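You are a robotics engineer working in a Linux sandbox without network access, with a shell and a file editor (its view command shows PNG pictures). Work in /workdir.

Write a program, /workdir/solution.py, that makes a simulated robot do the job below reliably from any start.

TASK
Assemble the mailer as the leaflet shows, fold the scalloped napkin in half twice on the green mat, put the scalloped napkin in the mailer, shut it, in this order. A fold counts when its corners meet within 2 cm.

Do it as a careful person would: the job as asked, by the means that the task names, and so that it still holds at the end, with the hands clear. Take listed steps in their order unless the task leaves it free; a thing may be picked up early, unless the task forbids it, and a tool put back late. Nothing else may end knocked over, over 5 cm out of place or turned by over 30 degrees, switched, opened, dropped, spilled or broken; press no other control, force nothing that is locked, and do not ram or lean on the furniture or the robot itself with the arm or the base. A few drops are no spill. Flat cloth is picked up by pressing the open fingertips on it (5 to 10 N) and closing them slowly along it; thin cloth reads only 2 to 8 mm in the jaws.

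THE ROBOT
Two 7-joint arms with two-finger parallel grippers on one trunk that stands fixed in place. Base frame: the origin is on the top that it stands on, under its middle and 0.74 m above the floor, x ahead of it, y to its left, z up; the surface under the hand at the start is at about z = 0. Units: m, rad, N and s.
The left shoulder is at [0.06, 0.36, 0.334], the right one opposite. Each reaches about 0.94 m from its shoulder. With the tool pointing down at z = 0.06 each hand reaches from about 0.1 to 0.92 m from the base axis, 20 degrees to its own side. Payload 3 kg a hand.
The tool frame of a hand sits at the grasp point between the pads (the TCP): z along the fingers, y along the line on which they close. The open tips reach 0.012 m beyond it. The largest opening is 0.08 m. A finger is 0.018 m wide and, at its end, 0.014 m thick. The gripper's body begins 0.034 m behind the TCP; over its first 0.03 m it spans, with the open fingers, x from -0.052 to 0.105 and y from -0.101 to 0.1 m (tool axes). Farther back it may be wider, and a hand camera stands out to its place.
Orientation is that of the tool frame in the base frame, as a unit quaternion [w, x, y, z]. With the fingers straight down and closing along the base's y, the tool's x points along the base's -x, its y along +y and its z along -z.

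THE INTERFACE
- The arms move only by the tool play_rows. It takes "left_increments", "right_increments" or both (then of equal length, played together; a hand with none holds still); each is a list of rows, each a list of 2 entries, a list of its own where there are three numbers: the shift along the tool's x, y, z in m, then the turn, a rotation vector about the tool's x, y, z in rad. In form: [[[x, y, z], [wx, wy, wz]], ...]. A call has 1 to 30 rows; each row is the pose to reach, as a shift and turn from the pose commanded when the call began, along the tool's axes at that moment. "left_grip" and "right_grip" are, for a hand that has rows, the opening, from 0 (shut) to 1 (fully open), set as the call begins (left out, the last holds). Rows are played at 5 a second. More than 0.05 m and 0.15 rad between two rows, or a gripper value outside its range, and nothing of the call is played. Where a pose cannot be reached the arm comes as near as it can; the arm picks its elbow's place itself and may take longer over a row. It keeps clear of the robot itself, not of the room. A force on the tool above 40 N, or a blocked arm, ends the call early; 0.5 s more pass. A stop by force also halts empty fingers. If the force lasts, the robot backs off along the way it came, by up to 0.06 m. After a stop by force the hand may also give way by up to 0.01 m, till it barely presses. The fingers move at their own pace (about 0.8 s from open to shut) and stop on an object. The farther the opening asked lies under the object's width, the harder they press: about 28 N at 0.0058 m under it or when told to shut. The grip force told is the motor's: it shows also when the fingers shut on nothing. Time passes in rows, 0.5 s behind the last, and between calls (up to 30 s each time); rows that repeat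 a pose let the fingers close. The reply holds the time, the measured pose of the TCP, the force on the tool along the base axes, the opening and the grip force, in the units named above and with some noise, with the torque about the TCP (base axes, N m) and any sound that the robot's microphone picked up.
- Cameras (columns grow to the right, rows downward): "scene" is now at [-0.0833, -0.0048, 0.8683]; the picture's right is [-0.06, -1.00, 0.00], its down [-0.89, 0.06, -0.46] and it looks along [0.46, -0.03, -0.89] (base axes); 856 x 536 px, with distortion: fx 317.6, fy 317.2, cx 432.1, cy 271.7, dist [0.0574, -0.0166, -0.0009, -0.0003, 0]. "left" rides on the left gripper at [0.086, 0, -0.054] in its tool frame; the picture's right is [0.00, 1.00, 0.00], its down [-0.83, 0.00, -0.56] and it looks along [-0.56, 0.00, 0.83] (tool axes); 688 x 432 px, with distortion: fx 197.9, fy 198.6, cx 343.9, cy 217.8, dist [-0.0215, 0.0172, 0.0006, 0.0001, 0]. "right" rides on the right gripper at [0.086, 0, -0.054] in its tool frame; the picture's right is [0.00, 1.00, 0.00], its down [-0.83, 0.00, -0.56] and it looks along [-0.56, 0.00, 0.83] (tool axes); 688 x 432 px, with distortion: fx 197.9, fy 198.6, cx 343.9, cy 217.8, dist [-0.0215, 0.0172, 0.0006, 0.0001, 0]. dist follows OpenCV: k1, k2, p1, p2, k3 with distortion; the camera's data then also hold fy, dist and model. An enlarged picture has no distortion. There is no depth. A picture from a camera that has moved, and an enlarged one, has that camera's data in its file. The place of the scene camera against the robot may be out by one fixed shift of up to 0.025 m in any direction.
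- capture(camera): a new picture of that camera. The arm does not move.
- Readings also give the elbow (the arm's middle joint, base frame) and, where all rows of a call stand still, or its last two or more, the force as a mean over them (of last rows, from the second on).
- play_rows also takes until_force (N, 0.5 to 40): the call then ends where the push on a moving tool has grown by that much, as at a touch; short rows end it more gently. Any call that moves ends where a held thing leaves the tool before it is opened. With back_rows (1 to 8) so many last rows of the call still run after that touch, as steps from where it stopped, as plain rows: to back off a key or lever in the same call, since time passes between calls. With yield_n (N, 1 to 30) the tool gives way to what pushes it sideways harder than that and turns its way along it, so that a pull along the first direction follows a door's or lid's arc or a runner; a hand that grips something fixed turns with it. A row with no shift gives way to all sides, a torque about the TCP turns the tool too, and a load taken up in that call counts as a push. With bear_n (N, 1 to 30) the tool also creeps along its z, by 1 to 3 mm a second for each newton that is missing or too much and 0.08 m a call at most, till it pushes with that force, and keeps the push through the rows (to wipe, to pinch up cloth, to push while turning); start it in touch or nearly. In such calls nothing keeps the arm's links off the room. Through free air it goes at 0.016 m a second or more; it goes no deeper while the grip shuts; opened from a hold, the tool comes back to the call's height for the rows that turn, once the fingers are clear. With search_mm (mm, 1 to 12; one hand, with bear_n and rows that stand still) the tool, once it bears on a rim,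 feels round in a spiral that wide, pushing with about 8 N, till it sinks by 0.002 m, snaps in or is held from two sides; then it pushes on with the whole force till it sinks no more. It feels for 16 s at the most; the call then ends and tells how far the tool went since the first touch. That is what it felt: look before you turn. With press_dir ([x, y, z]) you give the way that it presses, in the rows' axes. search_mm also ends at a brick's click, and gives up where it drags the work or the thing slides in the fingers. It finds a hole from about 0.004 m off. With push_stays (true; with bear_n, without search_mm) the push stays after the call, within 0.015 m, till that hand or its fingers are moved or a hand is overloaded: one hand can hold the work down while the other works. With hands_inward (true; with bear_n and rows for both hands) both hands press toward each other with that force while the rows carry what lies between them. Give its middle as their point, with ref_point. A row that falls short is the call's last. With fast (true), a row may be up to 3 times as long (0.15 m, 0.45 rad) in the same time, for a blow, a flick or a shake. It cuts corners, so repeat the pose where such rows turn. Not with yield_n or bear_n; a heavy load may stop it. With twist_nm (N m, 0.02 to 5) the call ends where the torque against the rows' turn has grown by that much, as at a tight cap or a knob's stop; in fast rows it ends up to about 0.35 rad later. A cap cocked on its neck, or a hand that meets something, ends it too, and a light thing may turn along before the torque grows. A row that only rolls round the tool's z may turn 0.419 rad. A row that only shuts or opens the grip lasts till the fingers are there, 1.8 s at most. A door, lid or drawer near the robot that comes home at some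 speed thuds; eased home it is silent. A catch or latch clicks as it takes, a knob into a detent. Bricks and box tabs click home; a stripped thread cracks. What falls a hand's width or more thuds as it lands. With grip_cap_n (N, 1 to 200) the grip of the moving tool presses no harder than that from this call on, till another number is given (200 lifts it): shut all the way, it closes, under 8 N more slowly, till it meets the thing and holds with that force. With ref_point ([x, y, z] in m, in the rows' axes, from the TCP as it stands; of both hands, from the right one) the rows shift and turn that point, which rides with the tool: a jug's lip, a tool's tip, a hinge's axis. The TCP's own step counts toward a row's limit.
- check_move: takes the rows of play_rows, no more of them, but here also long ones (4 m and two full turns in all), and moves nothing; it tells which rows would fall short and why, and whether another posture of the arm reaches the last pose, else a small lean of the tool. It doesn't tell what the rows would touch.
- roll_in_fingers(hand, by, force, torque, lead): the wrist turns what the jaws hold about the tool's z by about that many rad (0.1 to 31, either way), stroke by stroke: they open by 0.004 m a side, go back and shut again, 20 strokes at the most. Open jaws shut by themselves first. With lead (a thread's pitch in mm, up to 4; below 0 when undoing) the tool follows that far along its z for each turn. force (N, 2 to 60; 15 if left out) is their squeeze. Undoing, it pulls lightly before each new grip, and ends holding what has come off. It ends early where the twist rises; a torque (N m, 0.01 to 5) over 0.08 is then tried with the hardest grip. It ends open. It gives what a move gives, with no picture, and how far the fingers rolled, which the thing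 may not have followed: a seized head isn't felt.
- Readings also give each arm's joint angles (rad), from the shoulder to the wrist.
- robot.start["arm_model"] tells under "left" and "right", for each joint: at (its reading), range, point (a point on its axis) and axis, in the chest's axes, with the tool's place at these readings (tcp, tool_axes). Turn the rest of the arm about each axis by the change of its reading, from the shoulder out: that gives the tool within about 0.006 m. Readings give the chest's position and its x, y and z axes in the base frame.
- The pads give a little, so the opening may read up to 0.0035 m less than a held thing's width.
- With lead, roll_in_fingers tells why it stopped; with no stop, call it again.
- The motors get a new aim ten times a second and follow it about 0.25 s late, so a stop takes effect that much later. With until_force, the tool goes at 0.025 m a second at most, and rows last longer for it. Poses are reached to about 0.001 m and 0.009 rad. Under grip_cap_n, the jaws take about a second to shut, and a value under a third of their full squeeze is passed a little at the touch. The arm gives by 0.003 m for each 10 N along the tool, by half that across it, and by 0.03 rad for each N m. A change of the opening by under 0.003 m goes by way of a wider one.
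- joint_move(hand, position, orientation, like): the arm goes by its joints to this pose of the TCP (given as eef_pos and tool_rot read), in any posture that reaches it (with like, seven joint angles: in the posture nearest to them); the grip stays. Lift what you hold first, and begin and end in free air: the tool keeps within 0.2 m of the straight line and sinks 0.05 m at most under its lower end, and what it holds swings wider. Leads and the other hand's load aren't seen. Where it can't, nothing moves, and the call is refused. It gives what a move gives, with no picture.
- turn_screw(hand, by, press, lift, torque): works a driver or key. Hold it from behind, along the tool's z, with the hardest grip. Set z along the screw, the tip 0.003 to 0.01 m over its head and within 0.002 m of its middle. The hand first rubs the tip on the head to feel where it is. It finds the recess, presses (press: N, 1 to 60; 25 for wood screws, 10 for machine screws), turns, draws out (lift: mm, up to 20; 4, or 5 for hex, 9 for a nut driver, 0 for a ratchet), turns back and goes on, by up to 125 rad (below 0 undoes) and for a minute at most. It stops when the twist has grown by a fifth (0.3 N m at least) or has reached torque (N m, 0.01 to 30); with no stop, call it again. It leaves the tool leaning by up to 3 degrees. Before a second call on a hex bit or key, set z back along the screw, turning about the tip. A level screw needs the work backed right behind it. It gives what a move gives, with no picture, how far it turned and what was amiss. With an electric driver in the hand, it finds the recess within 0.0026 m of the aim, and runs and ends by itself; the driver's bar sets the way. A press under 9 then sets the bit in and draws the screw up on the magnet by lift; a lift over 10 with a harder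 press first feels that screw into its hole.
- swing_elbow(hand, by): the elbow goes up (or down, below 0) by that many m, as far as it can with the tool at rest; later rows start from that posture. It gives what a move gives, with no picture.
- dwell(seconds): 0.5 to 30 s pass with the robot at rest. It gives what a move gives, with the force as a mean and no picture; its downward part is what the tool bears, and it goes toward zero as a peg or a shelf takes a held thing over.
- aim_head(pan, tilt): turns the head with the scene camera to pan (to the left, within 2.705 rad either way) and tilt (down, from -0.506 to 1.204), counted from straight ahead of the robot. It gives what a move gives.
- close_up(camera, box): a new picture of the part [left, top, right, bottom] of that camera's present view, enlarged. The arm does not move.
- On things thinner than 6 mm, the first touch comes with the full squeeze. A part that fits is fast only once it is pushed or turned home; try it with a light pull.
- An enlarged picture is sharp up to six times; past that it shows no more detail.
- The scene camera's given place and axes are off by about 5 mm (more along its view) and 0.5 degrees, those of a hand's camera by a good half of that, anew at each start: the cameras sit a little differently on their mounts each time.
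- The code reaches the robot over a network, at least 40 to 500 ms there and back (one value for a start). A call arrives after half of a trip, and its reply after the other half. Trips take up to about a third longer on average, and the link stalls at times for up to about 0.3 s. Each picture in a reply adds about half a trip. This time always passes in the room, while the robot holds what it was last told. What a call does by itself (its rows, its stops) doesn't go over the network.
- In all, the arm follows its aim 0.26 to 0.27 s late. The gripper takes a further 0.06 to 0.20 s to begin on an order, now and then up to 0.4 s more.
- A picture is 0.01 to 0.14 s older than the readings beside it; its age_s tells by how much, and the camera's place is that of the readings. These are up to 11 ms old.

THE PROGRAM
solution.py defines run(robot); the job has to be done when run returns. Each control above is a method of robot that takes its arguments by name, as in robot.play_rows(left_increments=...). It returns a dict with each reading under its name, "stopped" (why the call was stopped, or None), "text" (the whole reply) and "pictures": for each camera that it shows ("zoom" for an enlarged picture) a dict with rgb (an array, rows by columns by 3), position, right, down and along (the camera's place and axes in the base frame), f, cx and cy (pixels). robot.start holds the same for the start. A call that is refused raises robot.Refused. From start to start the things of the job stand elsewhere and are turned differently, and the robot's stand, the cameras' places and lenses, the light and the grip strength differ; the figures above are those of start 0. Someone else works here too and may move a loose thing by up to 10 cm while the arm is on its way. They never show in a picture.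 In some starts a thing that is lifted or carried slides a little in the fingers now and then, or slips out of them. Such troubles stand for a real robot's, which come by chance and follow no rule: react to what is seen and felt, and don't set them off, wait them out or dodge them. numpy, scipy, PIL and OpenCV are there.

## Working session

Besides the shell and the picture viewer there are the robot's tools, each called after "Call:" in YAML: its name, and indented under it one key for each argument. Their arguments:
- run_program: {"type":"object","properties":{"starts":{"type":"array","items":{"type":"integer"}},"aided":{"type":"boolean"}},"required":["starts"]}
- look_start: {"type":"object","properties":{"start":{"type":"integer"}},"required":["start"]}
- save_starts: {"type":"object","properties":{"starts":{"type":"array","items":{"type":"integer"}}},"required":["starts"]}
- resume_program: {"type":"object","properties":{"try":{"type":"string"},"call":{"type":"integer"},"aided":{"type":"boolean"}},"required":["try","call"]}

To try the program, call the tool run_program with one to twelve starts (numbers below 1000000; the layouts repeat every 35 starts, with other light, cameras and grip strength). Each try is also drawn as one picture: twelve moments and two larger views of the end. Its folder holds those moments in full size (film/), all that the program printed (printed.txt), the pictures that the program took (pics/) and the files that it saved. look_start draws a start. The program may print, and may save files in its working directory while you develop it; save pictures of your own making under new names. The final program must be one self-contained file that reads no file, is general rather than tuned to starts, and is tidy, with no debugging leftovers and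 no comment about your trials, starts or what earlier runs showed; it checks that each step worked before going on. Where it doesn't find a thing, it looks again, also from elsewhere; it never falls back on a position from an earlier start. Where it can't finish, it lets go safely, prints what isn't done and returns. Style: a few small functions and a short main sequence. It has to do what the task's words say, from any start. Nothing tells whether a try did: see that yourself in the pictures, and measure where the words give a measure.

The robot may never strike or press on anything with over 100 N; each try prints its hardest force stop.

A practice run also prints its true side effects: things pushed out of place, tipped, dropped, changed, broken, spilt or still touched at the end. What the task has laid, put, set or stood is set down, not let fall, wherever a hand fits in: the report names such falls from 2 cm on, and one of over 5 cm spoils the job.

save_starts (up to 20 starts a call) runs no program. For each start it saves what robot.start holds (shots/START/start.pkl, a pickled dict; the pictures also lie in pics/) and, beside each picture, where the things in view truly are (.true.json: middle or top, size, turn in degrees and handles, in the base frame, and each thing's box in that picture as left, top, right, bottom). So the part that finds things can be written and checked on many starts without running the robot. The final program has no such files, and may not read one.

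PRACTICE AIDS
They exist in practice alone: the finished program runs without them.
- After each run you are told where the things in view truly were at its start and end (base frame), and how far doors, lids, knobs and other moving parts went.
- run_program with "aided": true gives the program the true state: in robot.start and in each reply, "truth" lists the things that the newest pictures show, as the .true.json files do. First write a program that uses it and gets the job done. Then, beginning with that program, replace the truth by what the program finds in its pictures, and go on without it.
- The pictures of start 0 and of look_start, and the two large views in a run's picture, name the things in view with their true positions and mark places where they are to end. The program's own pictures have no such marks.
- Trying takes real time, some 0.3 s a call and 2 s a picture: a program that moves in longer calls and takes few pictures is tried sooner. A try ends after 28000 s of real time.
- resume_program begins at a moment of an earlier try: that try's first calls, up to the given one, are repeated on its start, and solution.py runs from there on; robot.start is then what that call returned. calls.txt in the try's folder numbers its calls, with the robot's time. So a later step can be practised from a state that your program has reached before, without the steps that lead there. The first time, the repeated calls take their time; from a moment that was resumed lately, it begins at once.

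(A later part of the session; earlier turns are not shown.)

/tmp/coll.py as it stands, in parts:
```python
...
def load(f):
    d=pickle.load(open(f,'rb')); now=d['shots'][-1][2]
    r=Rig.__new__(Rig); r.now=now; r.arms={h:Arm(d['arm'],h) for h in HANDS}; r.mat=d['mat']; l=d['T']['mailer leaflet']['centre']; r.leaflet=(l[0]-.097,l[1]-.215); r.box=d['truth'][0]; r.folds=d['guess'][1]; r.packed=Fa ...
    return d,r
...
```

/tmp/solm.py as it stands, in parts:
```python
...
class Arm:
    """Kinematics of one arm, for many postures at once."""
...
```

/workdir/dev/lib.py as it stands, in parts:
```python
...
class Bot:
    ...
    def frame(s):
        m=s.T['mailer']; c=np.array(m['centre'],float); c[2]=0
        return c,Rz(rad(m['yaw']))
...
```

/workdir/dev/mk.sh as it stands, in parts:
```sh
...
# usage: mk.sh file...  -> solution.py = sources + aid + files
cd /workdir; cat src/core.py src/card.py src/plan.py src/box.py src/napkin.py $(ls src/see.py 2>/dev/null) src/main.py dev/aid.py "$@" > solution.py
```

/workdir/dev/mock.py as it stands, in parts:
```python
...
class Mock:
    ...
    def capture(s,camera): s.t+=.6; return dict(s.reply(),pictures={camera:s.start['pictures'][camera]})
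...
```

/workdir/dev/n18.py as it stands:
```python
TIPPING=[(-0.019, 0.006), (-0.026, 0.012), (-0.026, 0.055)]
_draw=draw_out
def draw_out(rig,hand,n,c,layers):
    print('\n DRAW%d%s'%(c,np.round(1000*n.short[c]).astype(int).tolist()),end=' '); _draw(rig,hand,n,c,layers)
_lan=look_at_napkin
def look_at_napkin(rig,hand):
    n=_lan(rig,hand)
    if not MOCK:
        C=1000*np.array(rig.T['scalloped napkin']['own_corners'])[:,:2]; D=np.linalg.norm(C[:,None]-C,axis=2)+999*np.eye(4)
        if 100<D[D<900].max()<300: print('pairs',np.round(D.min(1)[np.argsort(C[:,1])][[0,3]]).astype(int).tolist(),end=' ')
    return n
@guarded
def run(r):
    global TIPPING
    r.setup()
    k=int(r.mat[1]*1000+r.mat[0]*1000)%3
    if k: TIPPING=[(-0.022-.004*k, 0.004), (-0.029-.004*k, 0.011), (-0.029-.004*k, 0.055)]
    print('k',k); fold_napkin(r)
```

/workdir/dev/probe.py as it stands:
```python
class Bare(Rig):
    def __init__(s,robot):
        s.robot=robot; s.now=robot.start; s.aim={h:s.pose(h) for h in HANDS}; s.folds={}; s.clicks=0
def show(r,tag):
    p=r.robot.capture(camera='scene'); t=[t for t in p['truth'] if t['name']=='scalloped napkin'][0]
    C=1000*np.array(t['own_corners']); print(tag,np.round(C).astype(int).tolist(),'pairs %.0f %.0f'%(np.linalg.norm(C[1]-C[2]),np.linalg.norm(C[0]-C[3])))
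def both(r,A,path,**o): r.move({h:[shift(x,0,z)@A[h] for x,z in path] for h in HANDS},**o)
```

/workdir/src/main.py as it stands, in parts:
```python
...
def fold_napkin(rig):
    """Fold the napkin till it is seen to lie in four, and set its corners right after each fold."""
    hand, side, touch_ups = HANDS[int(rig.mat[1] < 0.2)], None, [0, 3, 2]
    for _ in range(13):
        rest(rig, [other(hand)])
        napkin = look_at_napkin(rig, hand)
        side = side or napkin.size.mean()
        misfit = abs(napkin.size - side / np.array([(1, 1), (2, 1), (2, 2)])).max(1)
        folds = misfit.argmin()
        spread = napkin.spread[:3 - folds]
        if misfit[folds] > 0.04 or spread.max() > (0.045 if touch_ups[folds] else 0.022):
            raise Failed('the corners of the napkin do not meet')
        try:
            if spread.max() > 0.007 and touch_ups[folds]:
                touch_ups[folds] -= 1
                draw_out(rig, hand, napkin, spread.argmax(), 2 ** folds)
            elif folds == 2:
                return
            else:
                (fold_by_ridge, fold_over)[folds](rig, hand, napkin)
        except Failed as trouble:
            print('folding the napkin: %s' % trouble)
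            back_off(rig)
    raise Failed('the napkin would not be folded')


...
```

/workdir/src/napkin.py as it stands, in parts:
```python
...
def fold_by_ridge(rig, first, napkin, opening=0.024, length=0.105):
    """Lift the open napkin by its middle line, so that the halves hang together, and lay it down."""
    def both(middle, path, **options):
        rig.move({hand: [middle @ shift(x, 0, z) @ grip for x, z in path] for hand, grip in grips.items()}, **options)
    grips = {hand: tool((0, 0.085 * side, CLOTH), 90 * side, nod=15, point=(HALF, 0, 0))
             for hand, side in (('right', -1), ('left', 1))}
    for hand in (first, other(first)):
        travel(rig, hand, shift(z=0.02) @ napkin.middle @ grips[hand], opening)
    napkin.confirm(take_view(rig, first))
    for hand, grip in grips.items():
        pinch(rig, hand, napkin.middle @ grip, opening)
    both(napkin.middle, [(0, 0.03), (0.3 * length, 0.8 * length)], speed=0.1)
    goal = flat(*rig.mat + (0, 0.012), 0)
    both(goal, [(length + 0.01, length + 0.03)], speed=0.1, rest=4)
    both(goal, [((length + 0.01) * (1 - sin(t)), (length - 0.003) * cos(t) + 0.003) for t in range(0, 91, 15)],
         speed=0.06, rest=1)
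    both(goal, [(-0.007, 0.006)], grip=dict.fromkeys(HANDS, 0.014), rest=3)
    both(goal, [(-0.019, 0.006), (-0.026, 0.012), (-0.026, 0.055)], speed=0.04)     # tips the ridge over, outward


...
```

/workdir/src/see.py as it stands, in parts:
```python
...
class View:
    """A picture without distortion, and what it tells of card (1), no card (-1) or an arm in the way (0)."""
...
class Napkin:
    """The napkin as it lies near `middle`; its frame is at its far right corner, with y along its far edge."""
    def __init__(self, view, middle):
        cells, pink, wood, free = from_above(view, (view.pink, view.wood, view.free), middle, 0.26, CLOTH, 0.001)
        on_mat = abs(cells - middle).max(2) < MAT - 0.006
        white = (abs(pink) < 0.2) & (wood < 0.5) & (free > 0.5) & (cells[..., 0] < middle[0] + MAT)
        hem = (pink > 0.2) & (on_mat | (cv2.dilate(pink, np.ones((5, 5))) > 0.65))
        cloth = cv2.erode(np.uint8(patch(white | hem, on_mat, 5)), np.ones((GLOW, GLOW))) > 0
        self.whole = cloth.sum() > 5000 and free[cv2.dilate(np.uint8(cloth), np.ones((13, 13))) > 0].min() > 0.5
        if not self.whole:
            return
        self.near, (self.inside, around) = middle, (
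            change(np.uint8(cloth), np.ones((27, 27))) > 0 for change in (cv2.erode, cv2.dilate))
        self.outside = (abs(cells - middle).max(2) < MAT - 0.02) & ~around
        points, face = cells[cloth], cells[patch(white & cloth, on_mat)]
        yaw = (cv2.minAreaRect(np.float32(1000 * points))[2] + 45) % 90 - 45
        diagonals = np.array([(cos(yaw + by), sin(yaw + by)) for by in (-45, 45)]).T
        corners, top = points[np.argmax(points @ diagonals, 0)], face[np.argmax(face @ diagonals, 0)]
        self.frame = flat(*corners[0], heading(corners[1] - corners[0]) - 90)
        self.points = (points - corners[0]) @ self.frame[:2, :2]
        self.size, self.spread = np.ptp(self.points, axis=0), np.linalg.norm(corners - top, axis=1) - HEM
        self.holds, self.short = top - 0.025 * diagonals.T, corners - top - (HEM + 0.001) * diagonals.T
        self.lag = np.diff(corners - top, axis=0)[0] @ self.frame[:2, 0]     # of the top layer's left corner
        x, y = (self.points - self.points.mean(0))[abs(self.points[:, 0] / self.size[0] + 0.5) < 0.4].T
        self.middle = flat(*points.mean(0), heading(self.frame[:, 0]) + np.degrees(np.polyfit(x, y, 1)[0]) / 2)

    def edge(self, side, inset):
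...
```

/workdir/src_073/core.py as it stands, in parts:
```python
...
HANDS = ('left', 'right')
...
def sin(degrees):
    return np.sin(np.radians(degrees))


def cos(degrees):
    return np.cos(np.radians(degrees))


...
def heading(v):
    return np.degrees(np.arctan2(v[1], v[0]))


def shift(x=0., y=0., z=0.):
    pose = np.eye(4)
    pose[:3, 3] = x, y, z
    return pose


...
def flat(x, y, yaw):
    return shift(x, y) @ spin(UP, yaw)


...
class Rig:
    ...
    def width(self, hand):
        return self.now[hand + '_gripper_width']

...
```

Call:
resume_program:
  try: "076_start7"
  call: 35
  aided: true

```text
start 7: the program ran to its end; ended at 52 s after 3 calls; force stops 0; side effects: post napkin is still touched; picture: runs/079_start7/film.png
truly, at the start (base frame, m): mailer middle [0.352, -0.278, 0.002], turned 118.0 degrees; scalloped napkin middle [0.316, 0.129, 0.003], its own corners [[0.187, 0.251, 0.004], [0.193, 0.006, 0.004], [0.44, 0.011, 0.004], [0.434, 0.255, 0.004]], 100% lying open; green mat top [0.32, 0.13, 0.003], turned -90.0 degrees; mailer inside top [0.348, -0.28, 0.003], turned 118.0 degrees; mailer leaflet middle [0.582, 0.169, 0.133], turned -87.0 degrees; mailer left front ear middle [0.511, -0.345, 0.002], turned to -0.0 degrees (shut 90.0, open 0.0); mailer left outer wall middle [0.41, -0.386, 0.002], turned to 0.0 degrees (shut 90.0, open 0.0); mailer left wall top middle [0.422, -0.41, 0.002], turned to 0.0 degrees (shut 90.0, open 0.0); mailer left inner wall middle [0.435, -0.434, 0.002], turned to 0.0 degrees (shut 90.0, open 0.0); mailer front wall middle [0.449, -0.226, 0.002], turned to 0.0 degrees (shut 90.0, open 0.0); mailer left back ear middle [0.318, -0.447, 0.002], turned to 0.0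 degrees (shut 90.0, open 0.0); mailer back wall middle [0.254, -0.33, 0.002], turned to -0.0 degrees (shut 90.0, open 0.0); mailer right front ear middle [0.386, -0.108, 0.002], turned to -0.0 degrees (shut 90.0, open 0.0); mailer right outer wall middle [0.295, -0.17, 0.002], turned to 0.0 degrees (shut 90.0, open 0.0); round seal middle [0.387, 0.425, 0.05], turned -90.0 degrees; seal block middle [0.415, 0.425, 0.025], turned -90.0 degrees
truly, at the end (base frame, m): mailer middle [0.352, -0.278, 0.002], turned 118.0 degrees; scalloped napkin middle [0.313, 0.128, 0.005], its own corners [[0.194, 0.249, 0.004], [0.202, 0.005, 0.004], [0.425, 0.009, 0.004], [0.419, 0.254, 0.004]], 93% lying open; green mat top [0.32, 0.13, 0.003], turned -90.0 degrees; mailer inside top [0.348, -0.28, 0.003], turned 118.0 degrees; mailer right front ear middle [0.386, -0.108, 0.002], turned to -0.0 degrees (shut 90.0, open 0.0); mailer right inner wall middle [0.269, -0.122, 0.002], turned to 0.0 degrees (shut 90.0, open 0.0); mailer right wall top middle [0.282, -0.146, 0.002], turned to 0.0 degrees (shut 90.0, open 0.0); mailer right outer wall middle [0.295, -0.17, 0.002], turned to 0.0 degrees (shut 90.0, open 0.0); seal block middle [0.415, 0.425, 0.025], turned -90.0 degrees; teal hemmed napkin middle [0.244, 0.436, 0.002], its own corners [[0.179, 0.493, 0.001], [0.178, 0.488, 0.002], [0.183, 0.489, 0.003], [0.184, 0.491, 0.003]], 27% lying open; mailer leaflet middle [0.582, 0.169, 0.133], turned -87.0 degrees; mailer right back ear middle [0.193, -0.211, 0.002], turned to 0.0 degrees (shut 90.0, open 0.0); mailer front wall middle [0.449, -0.226, 0.002], turned to 0.0 degrees (shut 90.0, open 0.0); mailer back wall middle [0.254, -0.33, 0.002], turned to -0.0 degrees (shut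 90.0, open 0.0); purple hemmed napkin middle [0.404, 0.581, 0.002], its own corners [[0.341, 0.641, 0.001], [0.34, 0.635, 0.002], [0.345, 0.636, 0.003], [0.345, 0.638, 0.003]], 27% lying open; green hemmed napkin middle [0.239, 0.596, 0.002], its own corners [[0.181, 0.66, 0.001], [0.179, 0.654, 0.002], [0.184, 0.655, 0.003], [0.185, 0.657, 0.003]], 27% lying open
truly, parts that move: mailer left front ear turns from 90 (shut) to 0 (open) degrees: -0 at the start, -0 to -0 on the way, -0 at the end; mailer left outer wall turns from 90 (shut) to 0 (open) degrees: 0 at the start, 0 to 0 on the way, 0 at the end; mailer left wall top turns from 90 (shut) to 0 (open) degrees: 0 at the start, 0 to 0 on the way, 0 at the end; mailer left inner wall turns from 90 (shut) to 0 (open) degrees: 0 at the start, 0 to 0 on the way, 0 at the end; mailer front wall turns from 90 (shut) to 0 (open) degrees: 0 at the start, 0 to 0 on the way, 0 at the end; mailer left back ear turns from 90 (shut) to 0 (open) degrees: 0 at the start, 0 to 0 on the way, 0 at the end; mailer back wall turns from 90 (shut) to 0 (open) degrees: -0 at the start, -0 to -0 on the way, -0 at the end; mailer right front ear turns from 90 (shut) to 0 (open) degrees: -0 at the start, -0 to -0 on the way, -0 at the end
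[0.3179 0.2072 0.0236] [0.3219 0.0483 0.025 ]
pinched [[194, 249, 4], [202, 5, 4], [425, 9, 4], [419, 254, 4]] pairs 223 225
```

```bash
cd /workdir; cat > /tmp/mid.py <<'E'
import sys,glob,pickle,os
exec(''.join(open('/workdir/src/%s.py'%n).read() for n in('core','card','plan','box','napkin','see')))
for dd in sorted(glob.glob('/workdir/runs/07[1236]_start*')):
    fs=sorted(glob.glob(dd+'/nap*.pkl'))
    if len(fs)<2: continue
    d=pickle.load(open(fs[0],'rb')); cam,p,now=d['shots'][-1]; p=dict(p); p['rgb']=cv2.imdecode(p['rgb'],1)
    class R: pass
    r=R(); r.skew=d['skew']; r.now=now; r.arms={h:Arm(d['arm'],h) for h in HANDS}
    n=Napkin(View(r,cam,p),d['mat']); C=np.array(d['T']['scalloped napkin']['own_corners'])[:,:2]
    L=1000*(C-n.middle[:2,3])@n.middle[:2,:2]; el,er=-(L[0,0]+L[3,0])/2,-(L[1,0]+L[2,0])/2
    D=1000*np.array(pickle.load(open(fs[1],'rb'))['T']['scalloped napkin']['own_corners'])[:,:2]
    print(dd[14:],cam[0],'size%3.0f'%(1000*n.size.mean()),'off r%5.1f l%5.1f y%5.1f'%(er,el,-L[:,1].mean()),'  top short r',np.int32(np.round(D[1]-D[2])),'l',np.int32(np.round(D[0]-D[3])))
E
python3 /tmp/mid.py
```

```text
071_start0 r size252 off r  4.2 l  7.7 y -0.2   top short r [-4  0] l [1 0]
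071_start1 r size248 off r  6.3 l  8.5 y -4.6   top short r [17  1] l [24  1]
071_start10 r size248 off r  5.8 l  8.2 y -2.6   top short r [4 8] l [-3  9]
071_start2 r size249 off r  6.1 l  6.9 y -4.1   top short r [-2  6] l [-5  5]
071_start20 r size245 off r  4.5 l  5.8 y -4.6   top short r [-242   -4] l [-246   -4]
071_start22 l size248 off r  4.0 l  7.1 y -3.7   top short r [0 7] l [-5  7]
071_start27 l size258 off r  2.3 l  4.7 y -0.7   top short r [-3  1] l [-2  1]
071_start4 r size244 off r  3.0 l  5.0 y -1.1   top short r [-4  0] l [-3  0]
071_start5 r size255 off r  1.9 l  1.4 y -2.4   top short r [-5  0] l [ 6 -1]
071_start6 r size245 off r  1.6 l  3.9 y  0.1   top short r [-2  0] l [0 0]
071_start7 r size253 off r  6.0 l  7.7 y -3.8   top short r [7 4] l [6 4]
071_start8 l size246 off r  2.5 l  4.6 y  0.2   top short r [2 3] l [3 2]
072_start108 r size251 off r  5.1 l  5.1 y -1.2   top short r [5 6] l [1 6]
072_start109 r size249 off r  3.5 l  6.0 y -1.9   top short r [-2  0] l [ 2 -1]
072_start111 r size249 off r  3.8 l  4.8 y -1.5   top short r [ 1 -1] l [4 0]
072_start116 r size250 off r  5.3 l  6.0 y -0.8   top short r [9 7] l [-2  7]
072_start118 r size250 off r  4.2 l  5.7 y -1.0   top short r [ 6 -1] l [13 -1]
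072_start119 r size248 off r  3.8 l  5.8 y -0.8   top short r [0 2] l [2 1]
072_start125 r size249 off r  2.8 l  5.4 y -1.3   top short r [-2  0] l [0 0]
072_start129 r size249 off r  4.1 l  5.8 y -1.8   top short r [3 2] l [3 2]
072_start131 r size248 off r  2.6 l  5.1 y -2.6   top short r [ 0 -4] l [13 -3]
072_start138 r size249 off r  5.1 l  5.6 y -1.7   top short r [-2  1] l [-2  0]
072_start139 r size249 off r  4.4 l  6.6 y -1.4   top short r [6 7] l [-1  7]
073_start140 r size249 off r  4.3 l  6.6 y -1.9   top short r [-33   9] l [0 5]
073_start141 r size250 off r  2.8 l  4.9 y -1.6   top short r [-4 -1] l [ 4 -1]
073_start142 r size250 off r  4.7 l  6.4 y -2.4   top short r [-1  0] l [4 0]
073_start145 r size250 off r  4.0 l  4.7 y -1.5   top short r [-4 -1] l [ 5 -2]
073_start147 r size250 off r  4.5 l  4.2 y -1.0   top short r [-2 -1] l [2 0]
073_start148 l size247 off r  3.9 l  6.7 y -2.5   top short r [5 5] l [3 5]
073_start149 r size249 off r  2.7 l  5.9 y -2.3   top short r [-1  0] l [1 1]
073_start150 r size249 off r  2.8 l  4.5 y -1.6   top short r [-2 -5] l [17 -5]
073_start152 r size250 off r  3.3 l  4.6 y -0.9   top short r [-2 -1] l [5 0]
073_start155 r size249 off r  5.2 l  6.0 y -1.8   top short r [6 6] l [-1  6]
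073_start162 l size252 off r  5.3 l  8.0 y -1.0   top short r [13  6] l [5 6]
073_start166 r size249 off r  2.9 l  4.8 y -1.4   top short r [3 0] l [4 1]
076_start0 r size252 off r  4.5 l  7.4 y -0.1   top short r [6 6] l [0 5]
076_start1 r size247 off r  4.9 l  9.4 y -4.4   top short r [ 2 -4] l [20 -5]
076_start10 r size249 off r  6.4 l  7.7 y -2.5   top short r [20 12] l [ 1 13]
076_start13 r size257 off r  0.4 l  3.6 y -2.7   top short r [-1 -1] l [ 5 -2]
076_start2 r size250 off r  7.0 l  6.4 y -4.4   top short r [14  8] l [1 9]
076_start20 r size244 off r  4.7 l  6.2 y -4.9   top short r [13  1] l [16  1]
076_start22 l size247 off r  4.2 l  6.6 y -3.9   top short r [17 10] l [ 1 10]
076_start26 r size253 off r  2.3 l  3.1 y -2.1   top short r [-2 -1] l [2 0]
076_start4 r size244 off r  3.1 l  5.3 y -1.2   top short r [4 7] l [-2  6]
076_start5 r size254 off r  1.4 l  1.9 y -2.4   top short r [ 0 -5] l [18 -4]
076_start7 r size254 off r  6.5 l  7.0 y -3.9   top short r [19 -3] l [28 -2]
076_start8 l size245 off r  2.4 l  4.5 y  0.1   top short r [-1 -1] l [ 4 -1]
```

```bash
cd /workdir; grep -n "both" runs/076_start5/log.txt runs/076_start1/log.txt| cut -c1-90; cat > dev/p1.py <<'E'
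def run(robot):
    r=Bare(robot); A={h:shift(z=-.003)@r.aim[h] for h in HANDS}; print(A['left'][:3,3],A['right'][:3,3],r.width('left'),r.width('right'))
    show(r,'laid'); r.robot.capture(camera='left')
    both(r,A,[(-0.007,0.006)],grip=dict.fromkeys(HANDS,.014),rest=3); show(r,'open'); r.robot.capture(camera='left')
    for p in[(-0.013,.006),(-0.019, 0.006), (-0.026, 0.012), (-0.026, 0.055)]:
        both(r,A,[p],speed=.04); show(r,str(p)); r.robot.capture(camera='left')
E
cat src/core.py dev/probe.py dev/p1.py > solution.py
```

```text
runs/076_start5/log.txt:29:#31 50s both:1  
runs/076_start5/log.txt:30:#32 53s both:1  
runs/076_start5/log.txt:31:#33 58s both:1  L[0,0,2] w1.8 R[0,0,2] w1.6 
runs/076_start5/log.txt:32:#34 60s both:1  L[-1,0,0] w13.2 R[1,0,0] w13.6 
runs/076_start5/log.txt:33:#35 62s both:1  R[1,1,1] w13.6 
runs/076_start1/log.txt:33:#35 54s both:1  
runs/076_start1/log.txt:34:#36 57s both:1  
runs/076_start1/log.txt:35:#37 62s both:1  
runs/076_start1/log.txt:36:#38 63s both:1  L[0,0,-1] w13.9 R[0,0,0] w13.7 
runs/076_start1/log.txt:37:#39 66s both:1  
```

Call:
resume_program:
  try: "076_start5"
  call: 33
  aided: true

```text
start 5: the program ran to its end; ended at 68 s after 17 calls; force stops 0; side effects: none; picture: runs/080_start5/film.png
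truly, at the start (base frame, m): mailer middle [0.286, -0.244, 0.002], turned -179.0 degrees; scalloped napkin middle [0.366, 0.129, 0.003], its own corners [[0.238, 0.25, 0.004], [0.243, 0.006, 0.004], [0.49, 0.01, 0.004], [0.484, 0.255, 0.004]], 100% lying open; green mat top [0.37, 0.13, 0.003], turned -90.0 degrees; mailer inside top [0.286, -0.248, 0.003], turned -179.0 degrees; mailer leaflet middle [0.64, 0.131, 0.133], turned -88.0 degrees; mailer left back ear middle [0.422, -0.35, 0.002], turned to 0.0 degrees (shut 90.0, open 0.0); mailer left lid wing middle [0.396, -0.466, 0.002], turned to 0.0 degrees (shut 90.0, open 0.0); mailer left inner wall middle [0.463, -0.24, 0.002], turned to 0.0 degrees (shut 90.0, open 0.0); mailer left wall top middle [0.436, -0.24, 0.002], turned to 0.0 degrees (shut 90.0, open 0.0); mailer left outer wall middle [0.409, -0.241, 0.002], turned to 0.0 degrees (shut 90.0, open 0.0); mailer back wall middle [0.289, -0.355, 0.002], turned to -0.0 degrees (shut 90.0, open 0.0); round seal middle [0.437, 0.425, 0.05], turned -90.0 degrees; mailer lid middle [0.291, -0.463, 0.002], turned to 0.0 degrees (shut 90.0, open 0.0); seal block middle [0.465, 0.425, 0.025], turned -90.0 degrees; mailer left front ear middle [0.417, -0.132, 0.002], turned to -0.0 degrees (shut 90.0, open 0.0); mailer tuck flap middle [0.293, -0.569, 0.002], turned to 0.0 degrees (shut 90.0, open 0.0)
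truly, at the end (base frame, m): mailer middle [0.286, -0.244, 0.002], turned -179.0 degrees; scalloped napkin middle [0.409, 0.143, 0.005], its own corners [[0.47, 0.267, 0.004], [0.469, 0.022, 0.004], [0.469, 0.024, 0.005], [0.459, 0.269, 0.004]], 50% lying open; green mat top [0.37, 0.13, 0.003], turned -90.0 degrees; mailer inside top [0.286, -0.248, 0.003], turned -179.0 degrees; mailer front wall middle [0.284, -0.134, 0.002], turned to 0.0 degrees (shut 90.0, open 0.0); mailer left front ear middle [0.417, -0.132, 0.002], turned to -0.0 degrees (shut 90.0, open 0.0); round seal middle [0.437, 0.425, 0.05], turned -90.0 degrees; teal hemmed napkin middle [0.295, 0.435, 0.002], its own corners [[0.229, 0.493, 0.001], [0.228, 0.488, 0.002], [0.233, 0.488, 0.003], [0.234, 0.491, 0.003]], 27% lying open; seal block middle [0.465, 0.425, 0.025], turned -90.0 degrees; mailer right front ear middle [0.15, -0.138, 0.002], turned to -0.0 degrees (shut 90.0, open 0.0); mailer leaflet middle [0.64, 0.131, 0.133], turned -88.0 degrees; mailer left outer wall middle [0.409, -0.241, 0.002], turned to 0.0 degrees (shut 90.0, open 0.0); mailer left wall top middle [0.436, -0.24, 0.002], turned to 0.0 degrees (shut 90.0, open 0.0); mailer left inner wall middle [0.463, -0.24, 0.002], turned to 0.0 degrees (shut 90.0, open 0.0); mailer right outer wall middle [0.164, -0.247, 0.002], turned to 0.0 degrees (shut 90.0, open 0.0); mailer right wall top middle [0.136, -0.247, 0.002], turned to 0.0 degrees (shut 90.0, open 0.0)
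truly, parts that move: mailer left back ear turns from 90 (shut) to 0 (open) degrees: 0 at the start, 0 to 0 on the way, 0 at the end; mailer left lid wing turns from 90 (shut) to 0 (open) degrees: 0 at the start, 0 to 0 on the way, 0 at the end; mailer left inner wall turns from 90 (shut) to 0 (open) degrees: 0 at the start, 0 to 0 on the way, 0 at the end; mailer left wall top turns from 90 (shut) to 0 (open) degrees: 0 at the start, 0 to 0 on the way, 0 at the end; mailer left outer wall turns from 90 (shut) to 0 (open) degrees: 0 at the start, 0 to 0 on the way, 0 at the end; mailer back wall turns from 90 (shut) to 0 (open) degrees: -0 at the start, -0 to -0 on the way, -0 at the end; mailer lid turns from 90 (shut) to 0 (open) degrees: 0 at the start, 0 to 0 on the way, 0 at the end; mailer left front ear turns from 90 (shut) to 0 (open) degrees: -0 at the start, -0 to -0 on the way, -0 at the end
[0.3699 0.2236 0.0187] [0.3706 0.0629 0.0181] 0.0016 0.0013
laid [[470, 267, 4], [469, 22, 4], [468, 23, 5], [464, 267, 5]] pairs 2 6
open [[470, 267, 4], [469, 22, 4], [469, 23, 5], [463, 268, 5]] pairs 1 7
(-0.013, 0.006) [[470, 267, 4], [469, 22, 4], [469, 24, 5], [460, 268, 4]] pairs 2 10
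(-0.019, 0.006) [[470, 267, 4], [469, 22, 4], [469, 24, 5], [458, 268, 4]] pairs 2 12
(-0.026, 0.012) [[470, 267, 4], [469, 22, 4], [469, 24, 5], [459, 269, 4]] pairs 2 11
(-0.026, 0.055) [[470, 267, 4], [469, 22, 4], [469, 24, 5], [459, 269, 4]] pairs 2 11
```

```bash
cd /workdir; cat > dev/p1.py <<'E'
def run(robot):
    r=Bare(robot); A={h:shift(z=-.003)@r.aim[h] for h in HANDS}
    both(r,A,[(-0.005,0.007)],grip=dict.fromkeys(HANDS,.014),rest=3); show(r,'open')
    for p in[(-0.012,.010),(-0.02, 0.013), (-0.02, 0.055)]:
        both(r,A,[p],speed=.04); show(r,str(p))
    r.robot.capture(camera='left'); r.robot.capture(camera='right')
E
cat src/core.py dev/probe.py dev/p1.py > solution.py
```

```text
(no output)
```

Call:
resume_program:
  try: "076_start5"
  call: 33
  aided: true

```text
start 5: the program ran to its end; ended at 65 s after 10 calls; force stops 0; side effects: none; picture: runs/081_start5/film.png
truly, at the start (base frame, m): mailer middle [0.286, -0.244, 0.002], turned -179.0 degrees; scalloped napkin middle [0.366, 0.129, 0.003], its own corners [[0.238, 0.25, 0.004], [0.243, 0.006, 0.004], [0.49, 0.01, 0.004], [0.484, 0.255, 0.004]], 100% lying open; green mat top [0.37, 0.13, 0.003], turned -90.0 degrees; mailer inside top [0.286, -0.248, 0.003], turned -179.0 degrees; mailer leaflet middle [0.64, 0.131, 0.133], turned -88.0 degrees; mailer left back ear middle [0.422, -0.35, 0.002], turned to 0.0 degrees (shut 90.0, open 0.0); mailer left lid wing middle [0.396, -0.466, 0.002], turned to 0.0 degrees (shut 90.0, open 0.0); mailer left inner wall middle [0.463, -0.24, 0.002], turned to 0.0 degrees (shut 90.0, open 0.0); mailer left wall top middle [0.436, -0.24, 0.002], turned to 0.0 degrees (shut 90.0, open 0.0); mailer left outer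 wall middle [0.409, -0.241, 0.002], turned to 0.0 degrees (shut 90.0, open 0.0); mailer back wall middle [0.289, -0.355, 0.002], turned to -0.0 degrees (shut 90.0, open 0.0); round seal middle [0.437, 0.425, 0.05], turned -90.0 degrees; mailer lid middle [0.291, -0.463, 0.002], turned to 0.0 degrees (shut 90.0, open 0.0); seal block middle [0.465, 0.425, 0.025], turned -90.0 degrees; mailer left front ear middle [0.417, -0.132, 0.002], turned to -0.0 degrees (shut 90.0, open 0.0); mailer tuck flap middle [0.293, -0.569, 0.002], turned to 0.0 degrees (shut 90.0, open 0.0)
truly, at the end (base frame, m): mailer middle [0.286, -0.244, 0.002], turned -179.0 degrees; scalloped napkin middle [0.41, 0.143, 0.005], its own corners [[0.47, 0.267, 0.004], [0.469, 0.022, 0.004], [0.469, 0.023, 0.005], [0.465, 0.267, 0.005]], 49% lying open; green mat top [0.37, 0.13, 0.003], turned -90.0 degrees; mailer inside top [0.286, -0.248, 0.003], turned -179.0 degrees; mailer left front ear middle [0.417, -0.132, 0.002], turned to -0.0 degrees (shut 90.0, open 0.0); mailer front wall middle [0.284, -0.134, 0.002], turned to 0.0 degrees (shut 90.0, open 0.0); round seal middle [0.437, 0.425, 0.05], turned -90.0 degrees; teal hemmed napkin middle [0.295, 0.435, 0.002], its own corners [[0.229, 0.493, 0.001], [0.228, 0.488, 0.002], [0.233, 0.488, 0.003], [0.234, 0.491, 0.003]], 27% lying open; seal block middle [0.465, 0.425, 0.025], turned -90.0 degrees; mailer leaflet middle [0.64, 0.131, 0.133], turned -88.0 degrees; mailer right front ear middle [0.15, -0.138, 0.002], turned to -0.0 degrees (shut 90.0, open 0.0); mailer left outer wall middle [0.409, -0.241, 0.002], turned to 0.0 degrees (shut 90.0, open 0.0); mailer left wall top middle [0.436, -0.24, 0.002], turned to 0.0 degrees (shut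 90.0, open 0.0); mailer left inner wall middle [0.463, -0.24, 0.002], turned to 0.0 degrees (shut 90.0, open 0.0); mailer right outer wall middle [0.164, -0.247, 0.002], turned to 0.0 degrees (shut 90.0, open 0.0); purple hemmed napkin middle [0.455, 0.58, 0.002], its own corners [[0.391, 0.641, 0.001], [0.39, 0.635, 0.002], [0.395, 0.636, 0.003], [0.396, 0.638, 0.003]], 27% lying open
truly, parts that move: mailer left back ear turns from 90 (shut) to 0 (open) degrees: 0 at the start, 0 to 0 on the way, 0 at the end; mailer left lid wing turns from 90 (shut) to 0 (open) degrees: 0 at the start, 0 to 0 on the way, 0 at the end; mailer left inner wall turns from 90 (shut) to 0 (open) degrees: 0 at the start, 0 to 0 on the way, 0 at the end; mailer left wall top turns from 90 (shut) to 0 (open) degrees: 0 at the start, 0 to 0 on the way, 0 at the end; mailer left outer wall turns from 90 (shut) to 0 (open) degrees: 0 at the start, 0 to 0 on the way, 0 at the end; mailer back wall turns from 90 (shut) to 0 (open) degrees: -0 at the start, -0 to -0 on the way, -0 at the end; mailer lid turns from 90 (shut) to 0 (open) degrees: 0 at the start, 0 to 0 on the way, 0 at the end; mailer left front ear turns from 90 (shut) to 0 (open) degrees: -0 at the start, -0 to -0 on the way, -0 at the end
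open [[470, 267, 4], [469, 22, 4], [469, 23, 5], [464, 267, 5]] pairs 1 6
(-0.012, 0.01) [[470, 267, 4], [469, 22, 4], [469, 23, 5], [465, 267, 5]] pairs 1 5
(-0.02, 0.013) [[470, 267, 4], [469, 22, 4], [469, 23, 5], [465, 267, 5]] pairs 1 5
(-0.02, 0.055) [[470, 267, 4], [469, 22, 4], [469, 23, 5], [465, 267, 5]] pairs 1 5
```

```bash
cd /workdir; ls runs/080_start5/pics runs/081_start5/pics | grep -v json | tr '\n' ' '; python3 - <<'E'
import cv2,glob,numpy as np
a=sorted(glob.glob('runs/080_start5/pics/*left.png')); b=sorted(glob.glob('runs/081_start5/pics/*left.png'))
f=lambda p:cv2.resize(cv2.imread(p)[100:330,190:500],None,fx=2,fy=2)
cv2.imwrite('/tmp/a.png',np.concatenate([np.concatenate([f(a[-6]),f(a[-4])],1),np.concatenate([f(a[-1]),f(b[-1])],1)],0))
E
```

```text
runs/080_start5/pics: 045_scene.png 046_left.png 048_scene.png 049_left.png 051_scene.png 052_left.png 054_scene.png 055_left.png 057_scene.png 058_left.png 060_scene.png 061_left.png  runs/081_start5/pics: 047_scene.png 049_scene.png 051_scene.png 053_scene.png 054_left.png 055_right.png 
```

View /tmp/a.png

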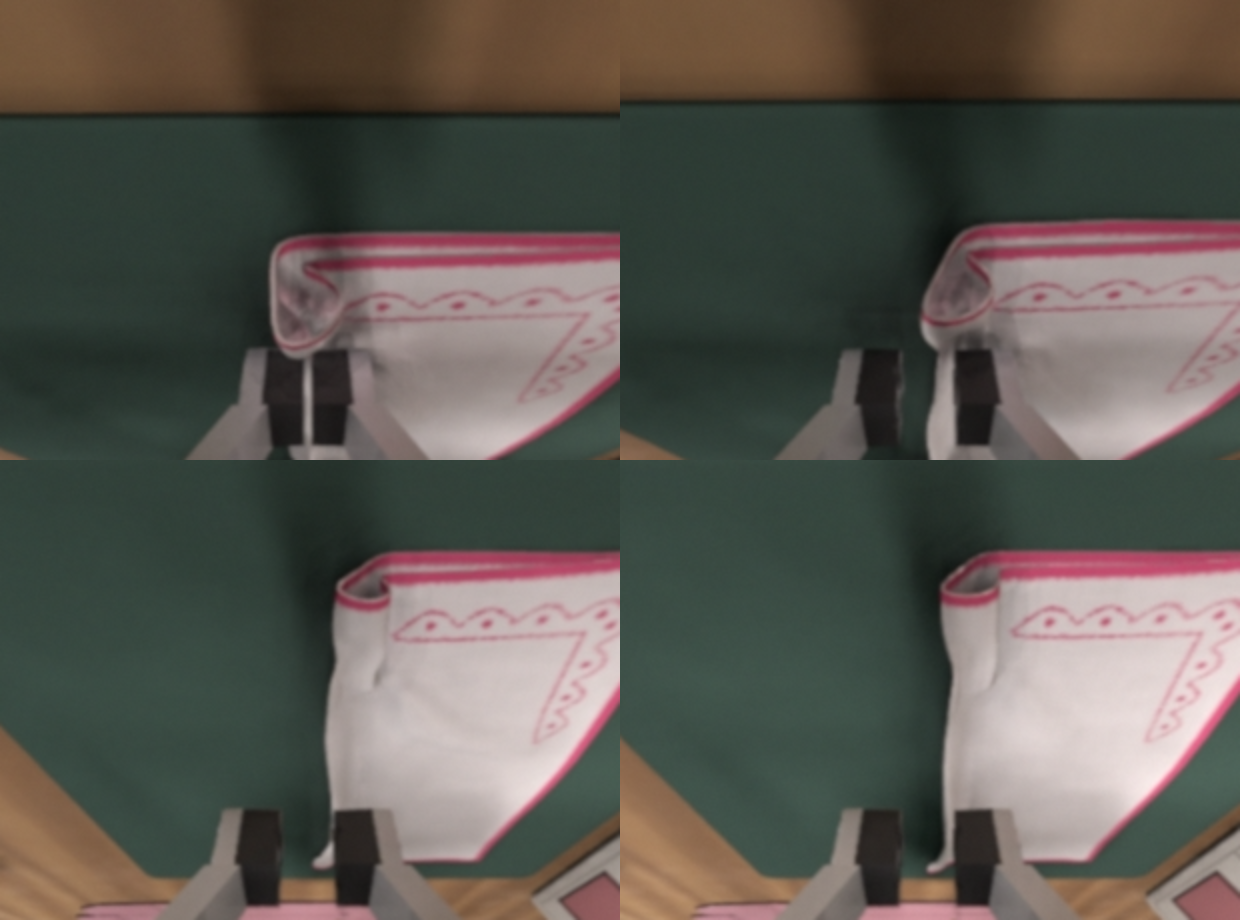

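```bash
cd /workdir; python3 - <<'E'
def sub(f,a,b):
    s=open(f).read(); assert s.count(a)==1,(f,a,s.count(a)); open(f,'w').write(s.replace(a,b))
sub('src/napkin.py','''    both(goal, [(length + 0.01, length + 0.03)], speed=0.1, rest=4)
    both(goal, [((length + 0.01) * (1 - sin(t)), (length - 0.003) * cos(t) + 0.003) for t in range(0, 91, 15)],
         speed=0.06, rest=1)
    both(goal, [(-0.007, 0.006)], grip=dict.fromkeys(HANDS, 0.014), rest=3)
    both(goal, [(-0.019, 0.006), (-0.026, 0.012), (-0.026, 0.055)], speed=0.04)     # tips the ridge over, outward
''','''    both(goal, [(length + 0.02, length + 0.035)], speed=0.1, rest=4)
    arc = [((length + 0.01) * (1 - sin(t)), (length - 0.003) * cos(t) + 0.003) for t in range(15, 91, 15)]
    both(goal, [(length, length + 0.003)] + arc, speed=0.06, rest=1)
    both(goal, [(-0.005, 0.007)], grip=dict.fromkeys(HANDS, 0.014), rest=3)
    both(goal, [(-0.012, 0.0095), (-0.02, 0.013), (-0.02, 0.055)], speed=0.04)     # tips the ridge outward
''')
sub('src/see.py','''        self.middle = flat(*points.mean(0), heading(self.frame[:, 0]) + np.degrees(np.polyfit(x, y, 1)[0]) / 2)
''','''        yaw = heading(self.frame[:, 0]) + np.degrees(np.polyfit(x, y, 1)[0]) / 2
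        self.middle = flat(*points.mean(0), yaw) @ shift(-0.003)     # its far edge, seen aslant, blurs outward
''')
sub('src/main.py',"None, [0, 3, 2]","None, [0, 3, 1]")
sub('src/main.py',"spread.max() > 0.007 and","spread.max() > 0.008 and")
s=open('dev/n18.py').read()
a=s.index('    k=int('); s=s[:a]+'    fold_napkin(r)\n'
open('dev/n18.py','w').write(s)
E
dev/mk.sh dev/n18.py; python3 -c "import solution"
```

```text
(no output)
```

Call:
run_program:
  starts: [0,1,2,4,5,7,8,10,13,20,22,26]
  aided: true

```text
start 0: the program ran to its end; ended at 162 s after 103 calls; force stops 0; side effects: none; picture: runs/082_start0/film.png
truly, at the start (base frame, m): mailer middle [0.413, -0.335, 0.002], turned 133.0 degrees; scalloped napkin middle [0.366, 0.079, 0.003], its own corners [[0.237, 0.201, 0.004], [0.243, -0.044, 0.004], [0.49, -0.039, 0.004], [0.484, 0.205, 0.004]], 100% lying open; green mat top [0.37, 0.08, 0.003], turned -90.0 degrees; mailer inside top [0.41, -0.338, 0.003], turned 133.0 degrees; mailer leaflet middle [0.647, 0.063, 0.133], turned -90.0 degrees; mailer left outer wall middle [0.497, -0.425, 0.002], turned to 0.0 degrees (shut 90.0, open 0.0); mailer front wall middle [0.494, -0.26, 0.002], turned to 0.0 degrees (shut 90.0, open 0.0); mailer back wall middle [0.332, -0.41, 0.002], turned to -0.0 degrees (shut 90.0, open 0.0); mailer left wall top middle [0.515, -0.445, 0.002], turned to 0.0 degrees (shut 90.0, open 0.0); mailer right outer wall middle [0.33, -0.245, 0.002], turned to 0.0 degrees (shut 90.0, open 0.0); mailer left inner wall middle [0.534, -0.464, 0.002], turned to 0.0 degrees (shut 90.0, open 0.0); mailer left front ear middle [0.584, -0.358, 0.002], turned to -0.0 degrees (shut 90.0, open 0.0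); mailer left back ear middle [0.425, -0.507, 0.002], turned to 0.0 degrees (shut 90.0, open 0.0); mailer right wall top middle [0.311, -0.225, 0.002], turned to 0.0 degrees (shut 90.0, open 0.0); mailer right front ear middle [0.402, -0.163, 0.002], turned to -0.0 degrees (shut 90.0, open 0.0); mailer right back ear middle [0.242, -0.312, 0.002], turned to 0.0 degrees (shut 90.0, open 0.0)
truly, at the end (base frame, m): mailer middle [0.413, -0.335, 0.002], turned 133.0 degrees; scalloped napkin middle [0.412, 0.011, 0.007], its own corners [[0.468, -0.047, 0.009], [0.469, -0.047, 0.004], [0.469, -0.052, 0.005], [0.47, -0.05, 0.007]], 26% lying open; green mat top [0.37, 0.08, 0.003], turned -90.0 degrees; mailer inside top [0.41, -0.338, 0.003], turned 133.0 degrees; round seal middle [0.437, 0.375, 0.05], turned -90.0 degrees; mailer leaflet middle [0.647, 0.063, 0.133], turned -90.0 degrees; seal block middle [0.465, 0.375, 0.025], turned -90.0 degrees; mailer right front ear middle [0.402, -0.163, 0.002], turned to -0.0 degrees (shut 90.0, open 0.0); teal hemmed napkin middle [0.294, 0.386, 0.002], its own corners [[0.229, 0.443, 0.001], [0.228, 0.438, 0.002], [0.233, 0.439, 0.003], [0.234, 0.441, 0.003]], 27% lying open; purple hemmed napkin middle [0.454, 0.531, 0.002], its own corners [[0.391, 0.591, 0.001], [0.39, 0.585, 0.002], [0.395, 0.586, 0.003], [0.396, 0.588, 0.003]], 27% lying open; mailer right inner wall middle [0.293, -0.206, 0.002], turned to 0.0 degrees (shut 90.0, open 0.0); green hemmed napkin middle [0.289, 0.546, 0.002], its own corners [[0.231, 0.61, 0.001], [0.229, 0.604, 0.002], [0.234, 0.605, 0.003], [0.235, 0.607, 0.003]], 27% lying open; mailer right wall top middle [0.311, -0.225, 0.002], turned to 0.0 degrees (shut 90.0, open 0.0);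 mailer right outer wall middle [0.33, -0.245, 0.002], turned to 0.0 degrees (shut 90.0, open 0.0); mailer front wall middle [0.494, -0.26, 0.002], turned to 0.0 degrees (shut 90.0, open 0.0)
truly, parts that move: mailer left outer wall turns from 90 (shut) to 0 (open) degrees: 0 at the start, 0 to 0 on the way, 0 at the end; mailer front wall turns from 90 (shut) to 0 (open) degrees: 0 at the start, 0 to 0 on the way, 0 at the end; mailer back wall turns from 90 (shut) to 0 (open) degrees: -0 at the start, -0 to -0 on the way, -0 at the end; mailer left wall top turns from 90 (shut) to 0 (open) degrees: 0 at the start, 0 to 0 on the way, 0 at the end; mailer right outer wall turns from 90 (shut) to 0 (open) degrees: 0 at the start, 0 to 0 on the way, 0 at the end; mailer left inner wall turns from 90 (shut) to 0 (open) degrees: 0 at the start, 0 to 0 on the way, 0 at the end; mailer left front ear turns from 90 (shut) to 0 (open) degrees: -0 at the start, -0 to -0 on the way, -0 at the end; mailer left back ear turns from 90 (shut) to 0 (open) degrees: 0 at the start, 0 to 0 on the way, 0 at the end
#6 size[252,251] spread[2,1] lag-3 yaw2  span 349 c0 rw1.9 lw1.7 #49 size[126,251] spread[2,1] lag-1 yaw1  span 245 pairs [2, 1] c0 rw2.8 #71 R [[99,-119,14],[100,-123,4],[101,-129,5],[102,-124,11]] span 14
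#89 size[130,137] spread[8,7] lag10 yaw-5 [[0,11],[-2,5],[-1,-1],[-1,3]] span 11 
 DRAW0[-4, -9] #103 size[129,135] spread[4,10] lag8 yaw-6 [[-5,3],[-4,3],[-3,-2],[-3,0]] span 5 stops

start 1: the program ran to its end; ended at 153 s after 107 calls; force stops 0; side effects: none; picture: runs/082_start1/film.png
truly, at the start (base frame, m): mailer middle [0.314, -0.428, 0.002], turned 114.0 degrees; scalloped napkin middle [0.366, 0.029, 0.003], its own corners [[0.238, 0.151, 0.004], [0.244, -0.094, 0.004], [0.49, -0.089, 0.004], [0.484, 0.155, 0.004]], 100% lying open; green mat top [0.37, 0.03, 0.003], turned -90.0 degrees; mailer inside top [0.31, -0.429, 0.003], turned 114.0 degrees; mailer leaflet middle [0.628, 0.073, 0.133], turned -91.0 degrees; mailer front wall middle [0.415, -0.384, 0.002], turned to 0.0 degrees (shut 90.0, open 0.0); mailer right outer wall middle [0.265, -0.316, 0.002], turned to 0.0 degrees (shut 90.0, open 0.0); mailer right front ear middle [0.361, -0.261, 0.002], turned to -0.0 degrees (shut 90.0, open 0.0); mailer left outer wall middle [0.363, -0.54, 0.002], turned to 0.0 degrees (shut 90.0, open 0.0); mailer right wall top middle [0.254, -0.29, 0.002], turned to 0.0 degrees (shut 90.0, open 0.0); mailer left front ear middle [0.468, -0.507, 0.002], turned to -0.0 degrees (shut 90.0, open 0.0); mailer back wall middle [0.213, -0.472, 0.002], turned to -0.0 degrees (shut 90.0, open 0.0); mailer left wall top middle [0.374, -0.565, 0.002], turned to 0.0 degrees (shut 90.0, open 0.0); mailer right inner wall middle [0.243, -0.266, 0.002], turned to 0.0 degrees (shut 90.0, open 0.0); mailer left inner wall middle [0.385, -0.59, 0.002], turned to 0.0 degrees (shut 90.0, open 0.0); mailer right back ear middle [0.16, -0.349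, 0.002], turned to 0.0 degrees (shut 90.0, open 0.0)
truly, at the end (base frame, m): mailer middle [0.314, -0.428, 0.002], turned 114.0 degrees; scalloped napkin middle [0.412, -0.037, 0.007], its own corners [[0.478, -0.095, 0.008], [0.465, -0.089, 0.004], [0.474, -0.087, 0.004], [0.475, -0.105, 0.004]], 28% lying open; green mat top [0.37, 0.03, 0.003], turned -90.0 degrees; mailer inside top [0.31, -0.429, 0.003], turned 114.0 degrees; round seal middle [0.437, 0.325, 0.05], turned -90.0 degrees; mailer leaflet middle [0.628, 0.073, 0.133], turned -91.0 degrees; seal block middle [0.465, 0.325, 0.025], turned -90.0 degrees; teal hemmed napkin middle [0.294, 0.336, 0.002], its own corners [[0.229, 0.393, 0.001], [0.228, 0.388, 0.002], [0.233, 0.389, 0.003], [0.234, 0.391, 0.003]], 27% lying open; mailer right front ear middle [0.361, -0.261, 0.002], turned to -0.0 degrees (shut 90.0, open 0.0); purple hemmed napkin middle [0.454, 0.481, 0.002], its own corners [[0.391, 0.541, 0.001], [0.39, 0.535, 0.002], [0.395, 0.536, 0.003], [0.396, 0.538, 0.003]], 27% lying open; green hemmed napkin middle [0.289, 0.496, 0.002], its own corners [[0.231, 0.56, 0.001], [0.229, 0.554, 0.002], [0.234, 0.555, 0.003], [0.235, 0.557, 0.003]], 27% lying open; mailer right inner wall middle [0.243, -0.266, 0.002], turned to 0.0 degrees (shut 90.0, open 0.0); mailer right wall top middle [0.254, -0.29, 0.002], turned to 0.0 degrees (shut 90.0, open 0.0); mailer right outer wall middle [0.265, -0.316, 0.002], turned to 0.0 degrees (shut 90.0, open 0.0)
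truly, parts that move: mailer front wall turns from 90 (shut) to 0 (open) degrees: 0 at the start, 0 to 0 on the way, 0 at the end; mailer right outer wall turns from 90 (shut) to 0 (open) degrees: 0 at the start, 0 to 0 on the way, 0 at the end; mailer right front ear turns from 90 (shut) to 0 (open) degrees: -0 at the start, -0 to -0 on the way, -0 at the end; mailer left outer wall turns from 90 (shut) to 0 (open) degrees: 0 at the start, 0 to 0 on the way, 0 at the end; mailer right wall top turns from 90 (shut) to 0 (open) degrees: 0 at the start, 0 to 0 on the way, 0 at the end; mailer left front ear turns from 90 (shut) to 0 (open) degrees: -0 at the start, -0 to -0 on the way, -0 at the end; mailer back wall turns from 90 (shut) to 0 (open) degrees: -0 at the start, -0 to -0 on the way, -0 at the end; mailer left wall top turns from 90 (shut) to 0 (open) degrees: 0 at the start, 0 to 0 on the way, 0 at the end
#5 size[246,246] spread[3,3] lag-3 yaw2  span 348 c0 rw1.5 lw1.7 #46 size[119,251] spread[2,2] lag0 yaw0  span 246 pairs [8, 1] c1 rw7.2 c31 rw3.0 #88 R [[103,-105,33],[94,-122,4],[103,-120,4],[103,-129,27]] span 35
#107 size[135,140] spread[6,10] lag13 yaw-4 [[2,10],[-11,15],[-3,17],[0,-1]] span 19 stops

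start 2: the program ran to its end; ended at 151 s after 87 calls; force stops 0; side effects: none; picture: runs/082_start2/film.png
truly, at the start (base frame, m): mailer middle [0.329, -0.228, 0.002], turned 70.0 degrees; scalloped napkin middle [0.366, 0.179, 0.003], its own corners [[0.238, 0.3, 0.004], [0.243, 0.056, 0.004], [0.49, 0.06, 0.004], [0.484, 0.305, 0.004]], 100% lying open; green mat top [0.37, 0.18, 0.003], turned -90.0 degrees; mailer inside top [0.325, -0.227, 0.003], turned 70.0 degrees; mailer leaflet middle [0.628, 0.223, 0.133], turned -88.0 degrees; mailer front wall middle [0.433, -0.266, 0.002], turned to 0.0 degrees (shut 90.0, open 0.0); mailer left front ear middle [0.385, -0.391, 0.002], turned to -0.0 degrees (shut 90.0, open 0.0); mailer right front ear middle [0.478, -0.14, 0.002], turned to -0.0 degrees (shut 90.0, open 0.0); mailer left outer wall middle [0.287, -0.343, 0.002], turned to 0.0 degrees (shut 90.0, open 0.0); mailer right outer wall middle [0.371, -0.113, 0.002], turned to 0.0 degrees (shut 90.0, open 0.0); mailer left wall top middle [0.277, -0.369, 0.002], turned to 0.0 degrees (shut 90.0, open 0.0); mailer right wall top middle [0.381, -0.087, 0.002], turned to 0.0 degrees (shut 90.0, open 0.0); mailer left inner wall middle [0.268, -0.394, 0.002], turned to 0.0 degrees (shut 90.0, open 0.0); round seal middle [0.437, 0.475, 0.05], turned -90.0 degrees; mailer right inner wall middle [0.39, -0.062, 0.002], turned to 0.0 degrees (shut 90.0, open 0.0); seal block middle [0.465, 0.475, 0.025], turned -90.0 degrees
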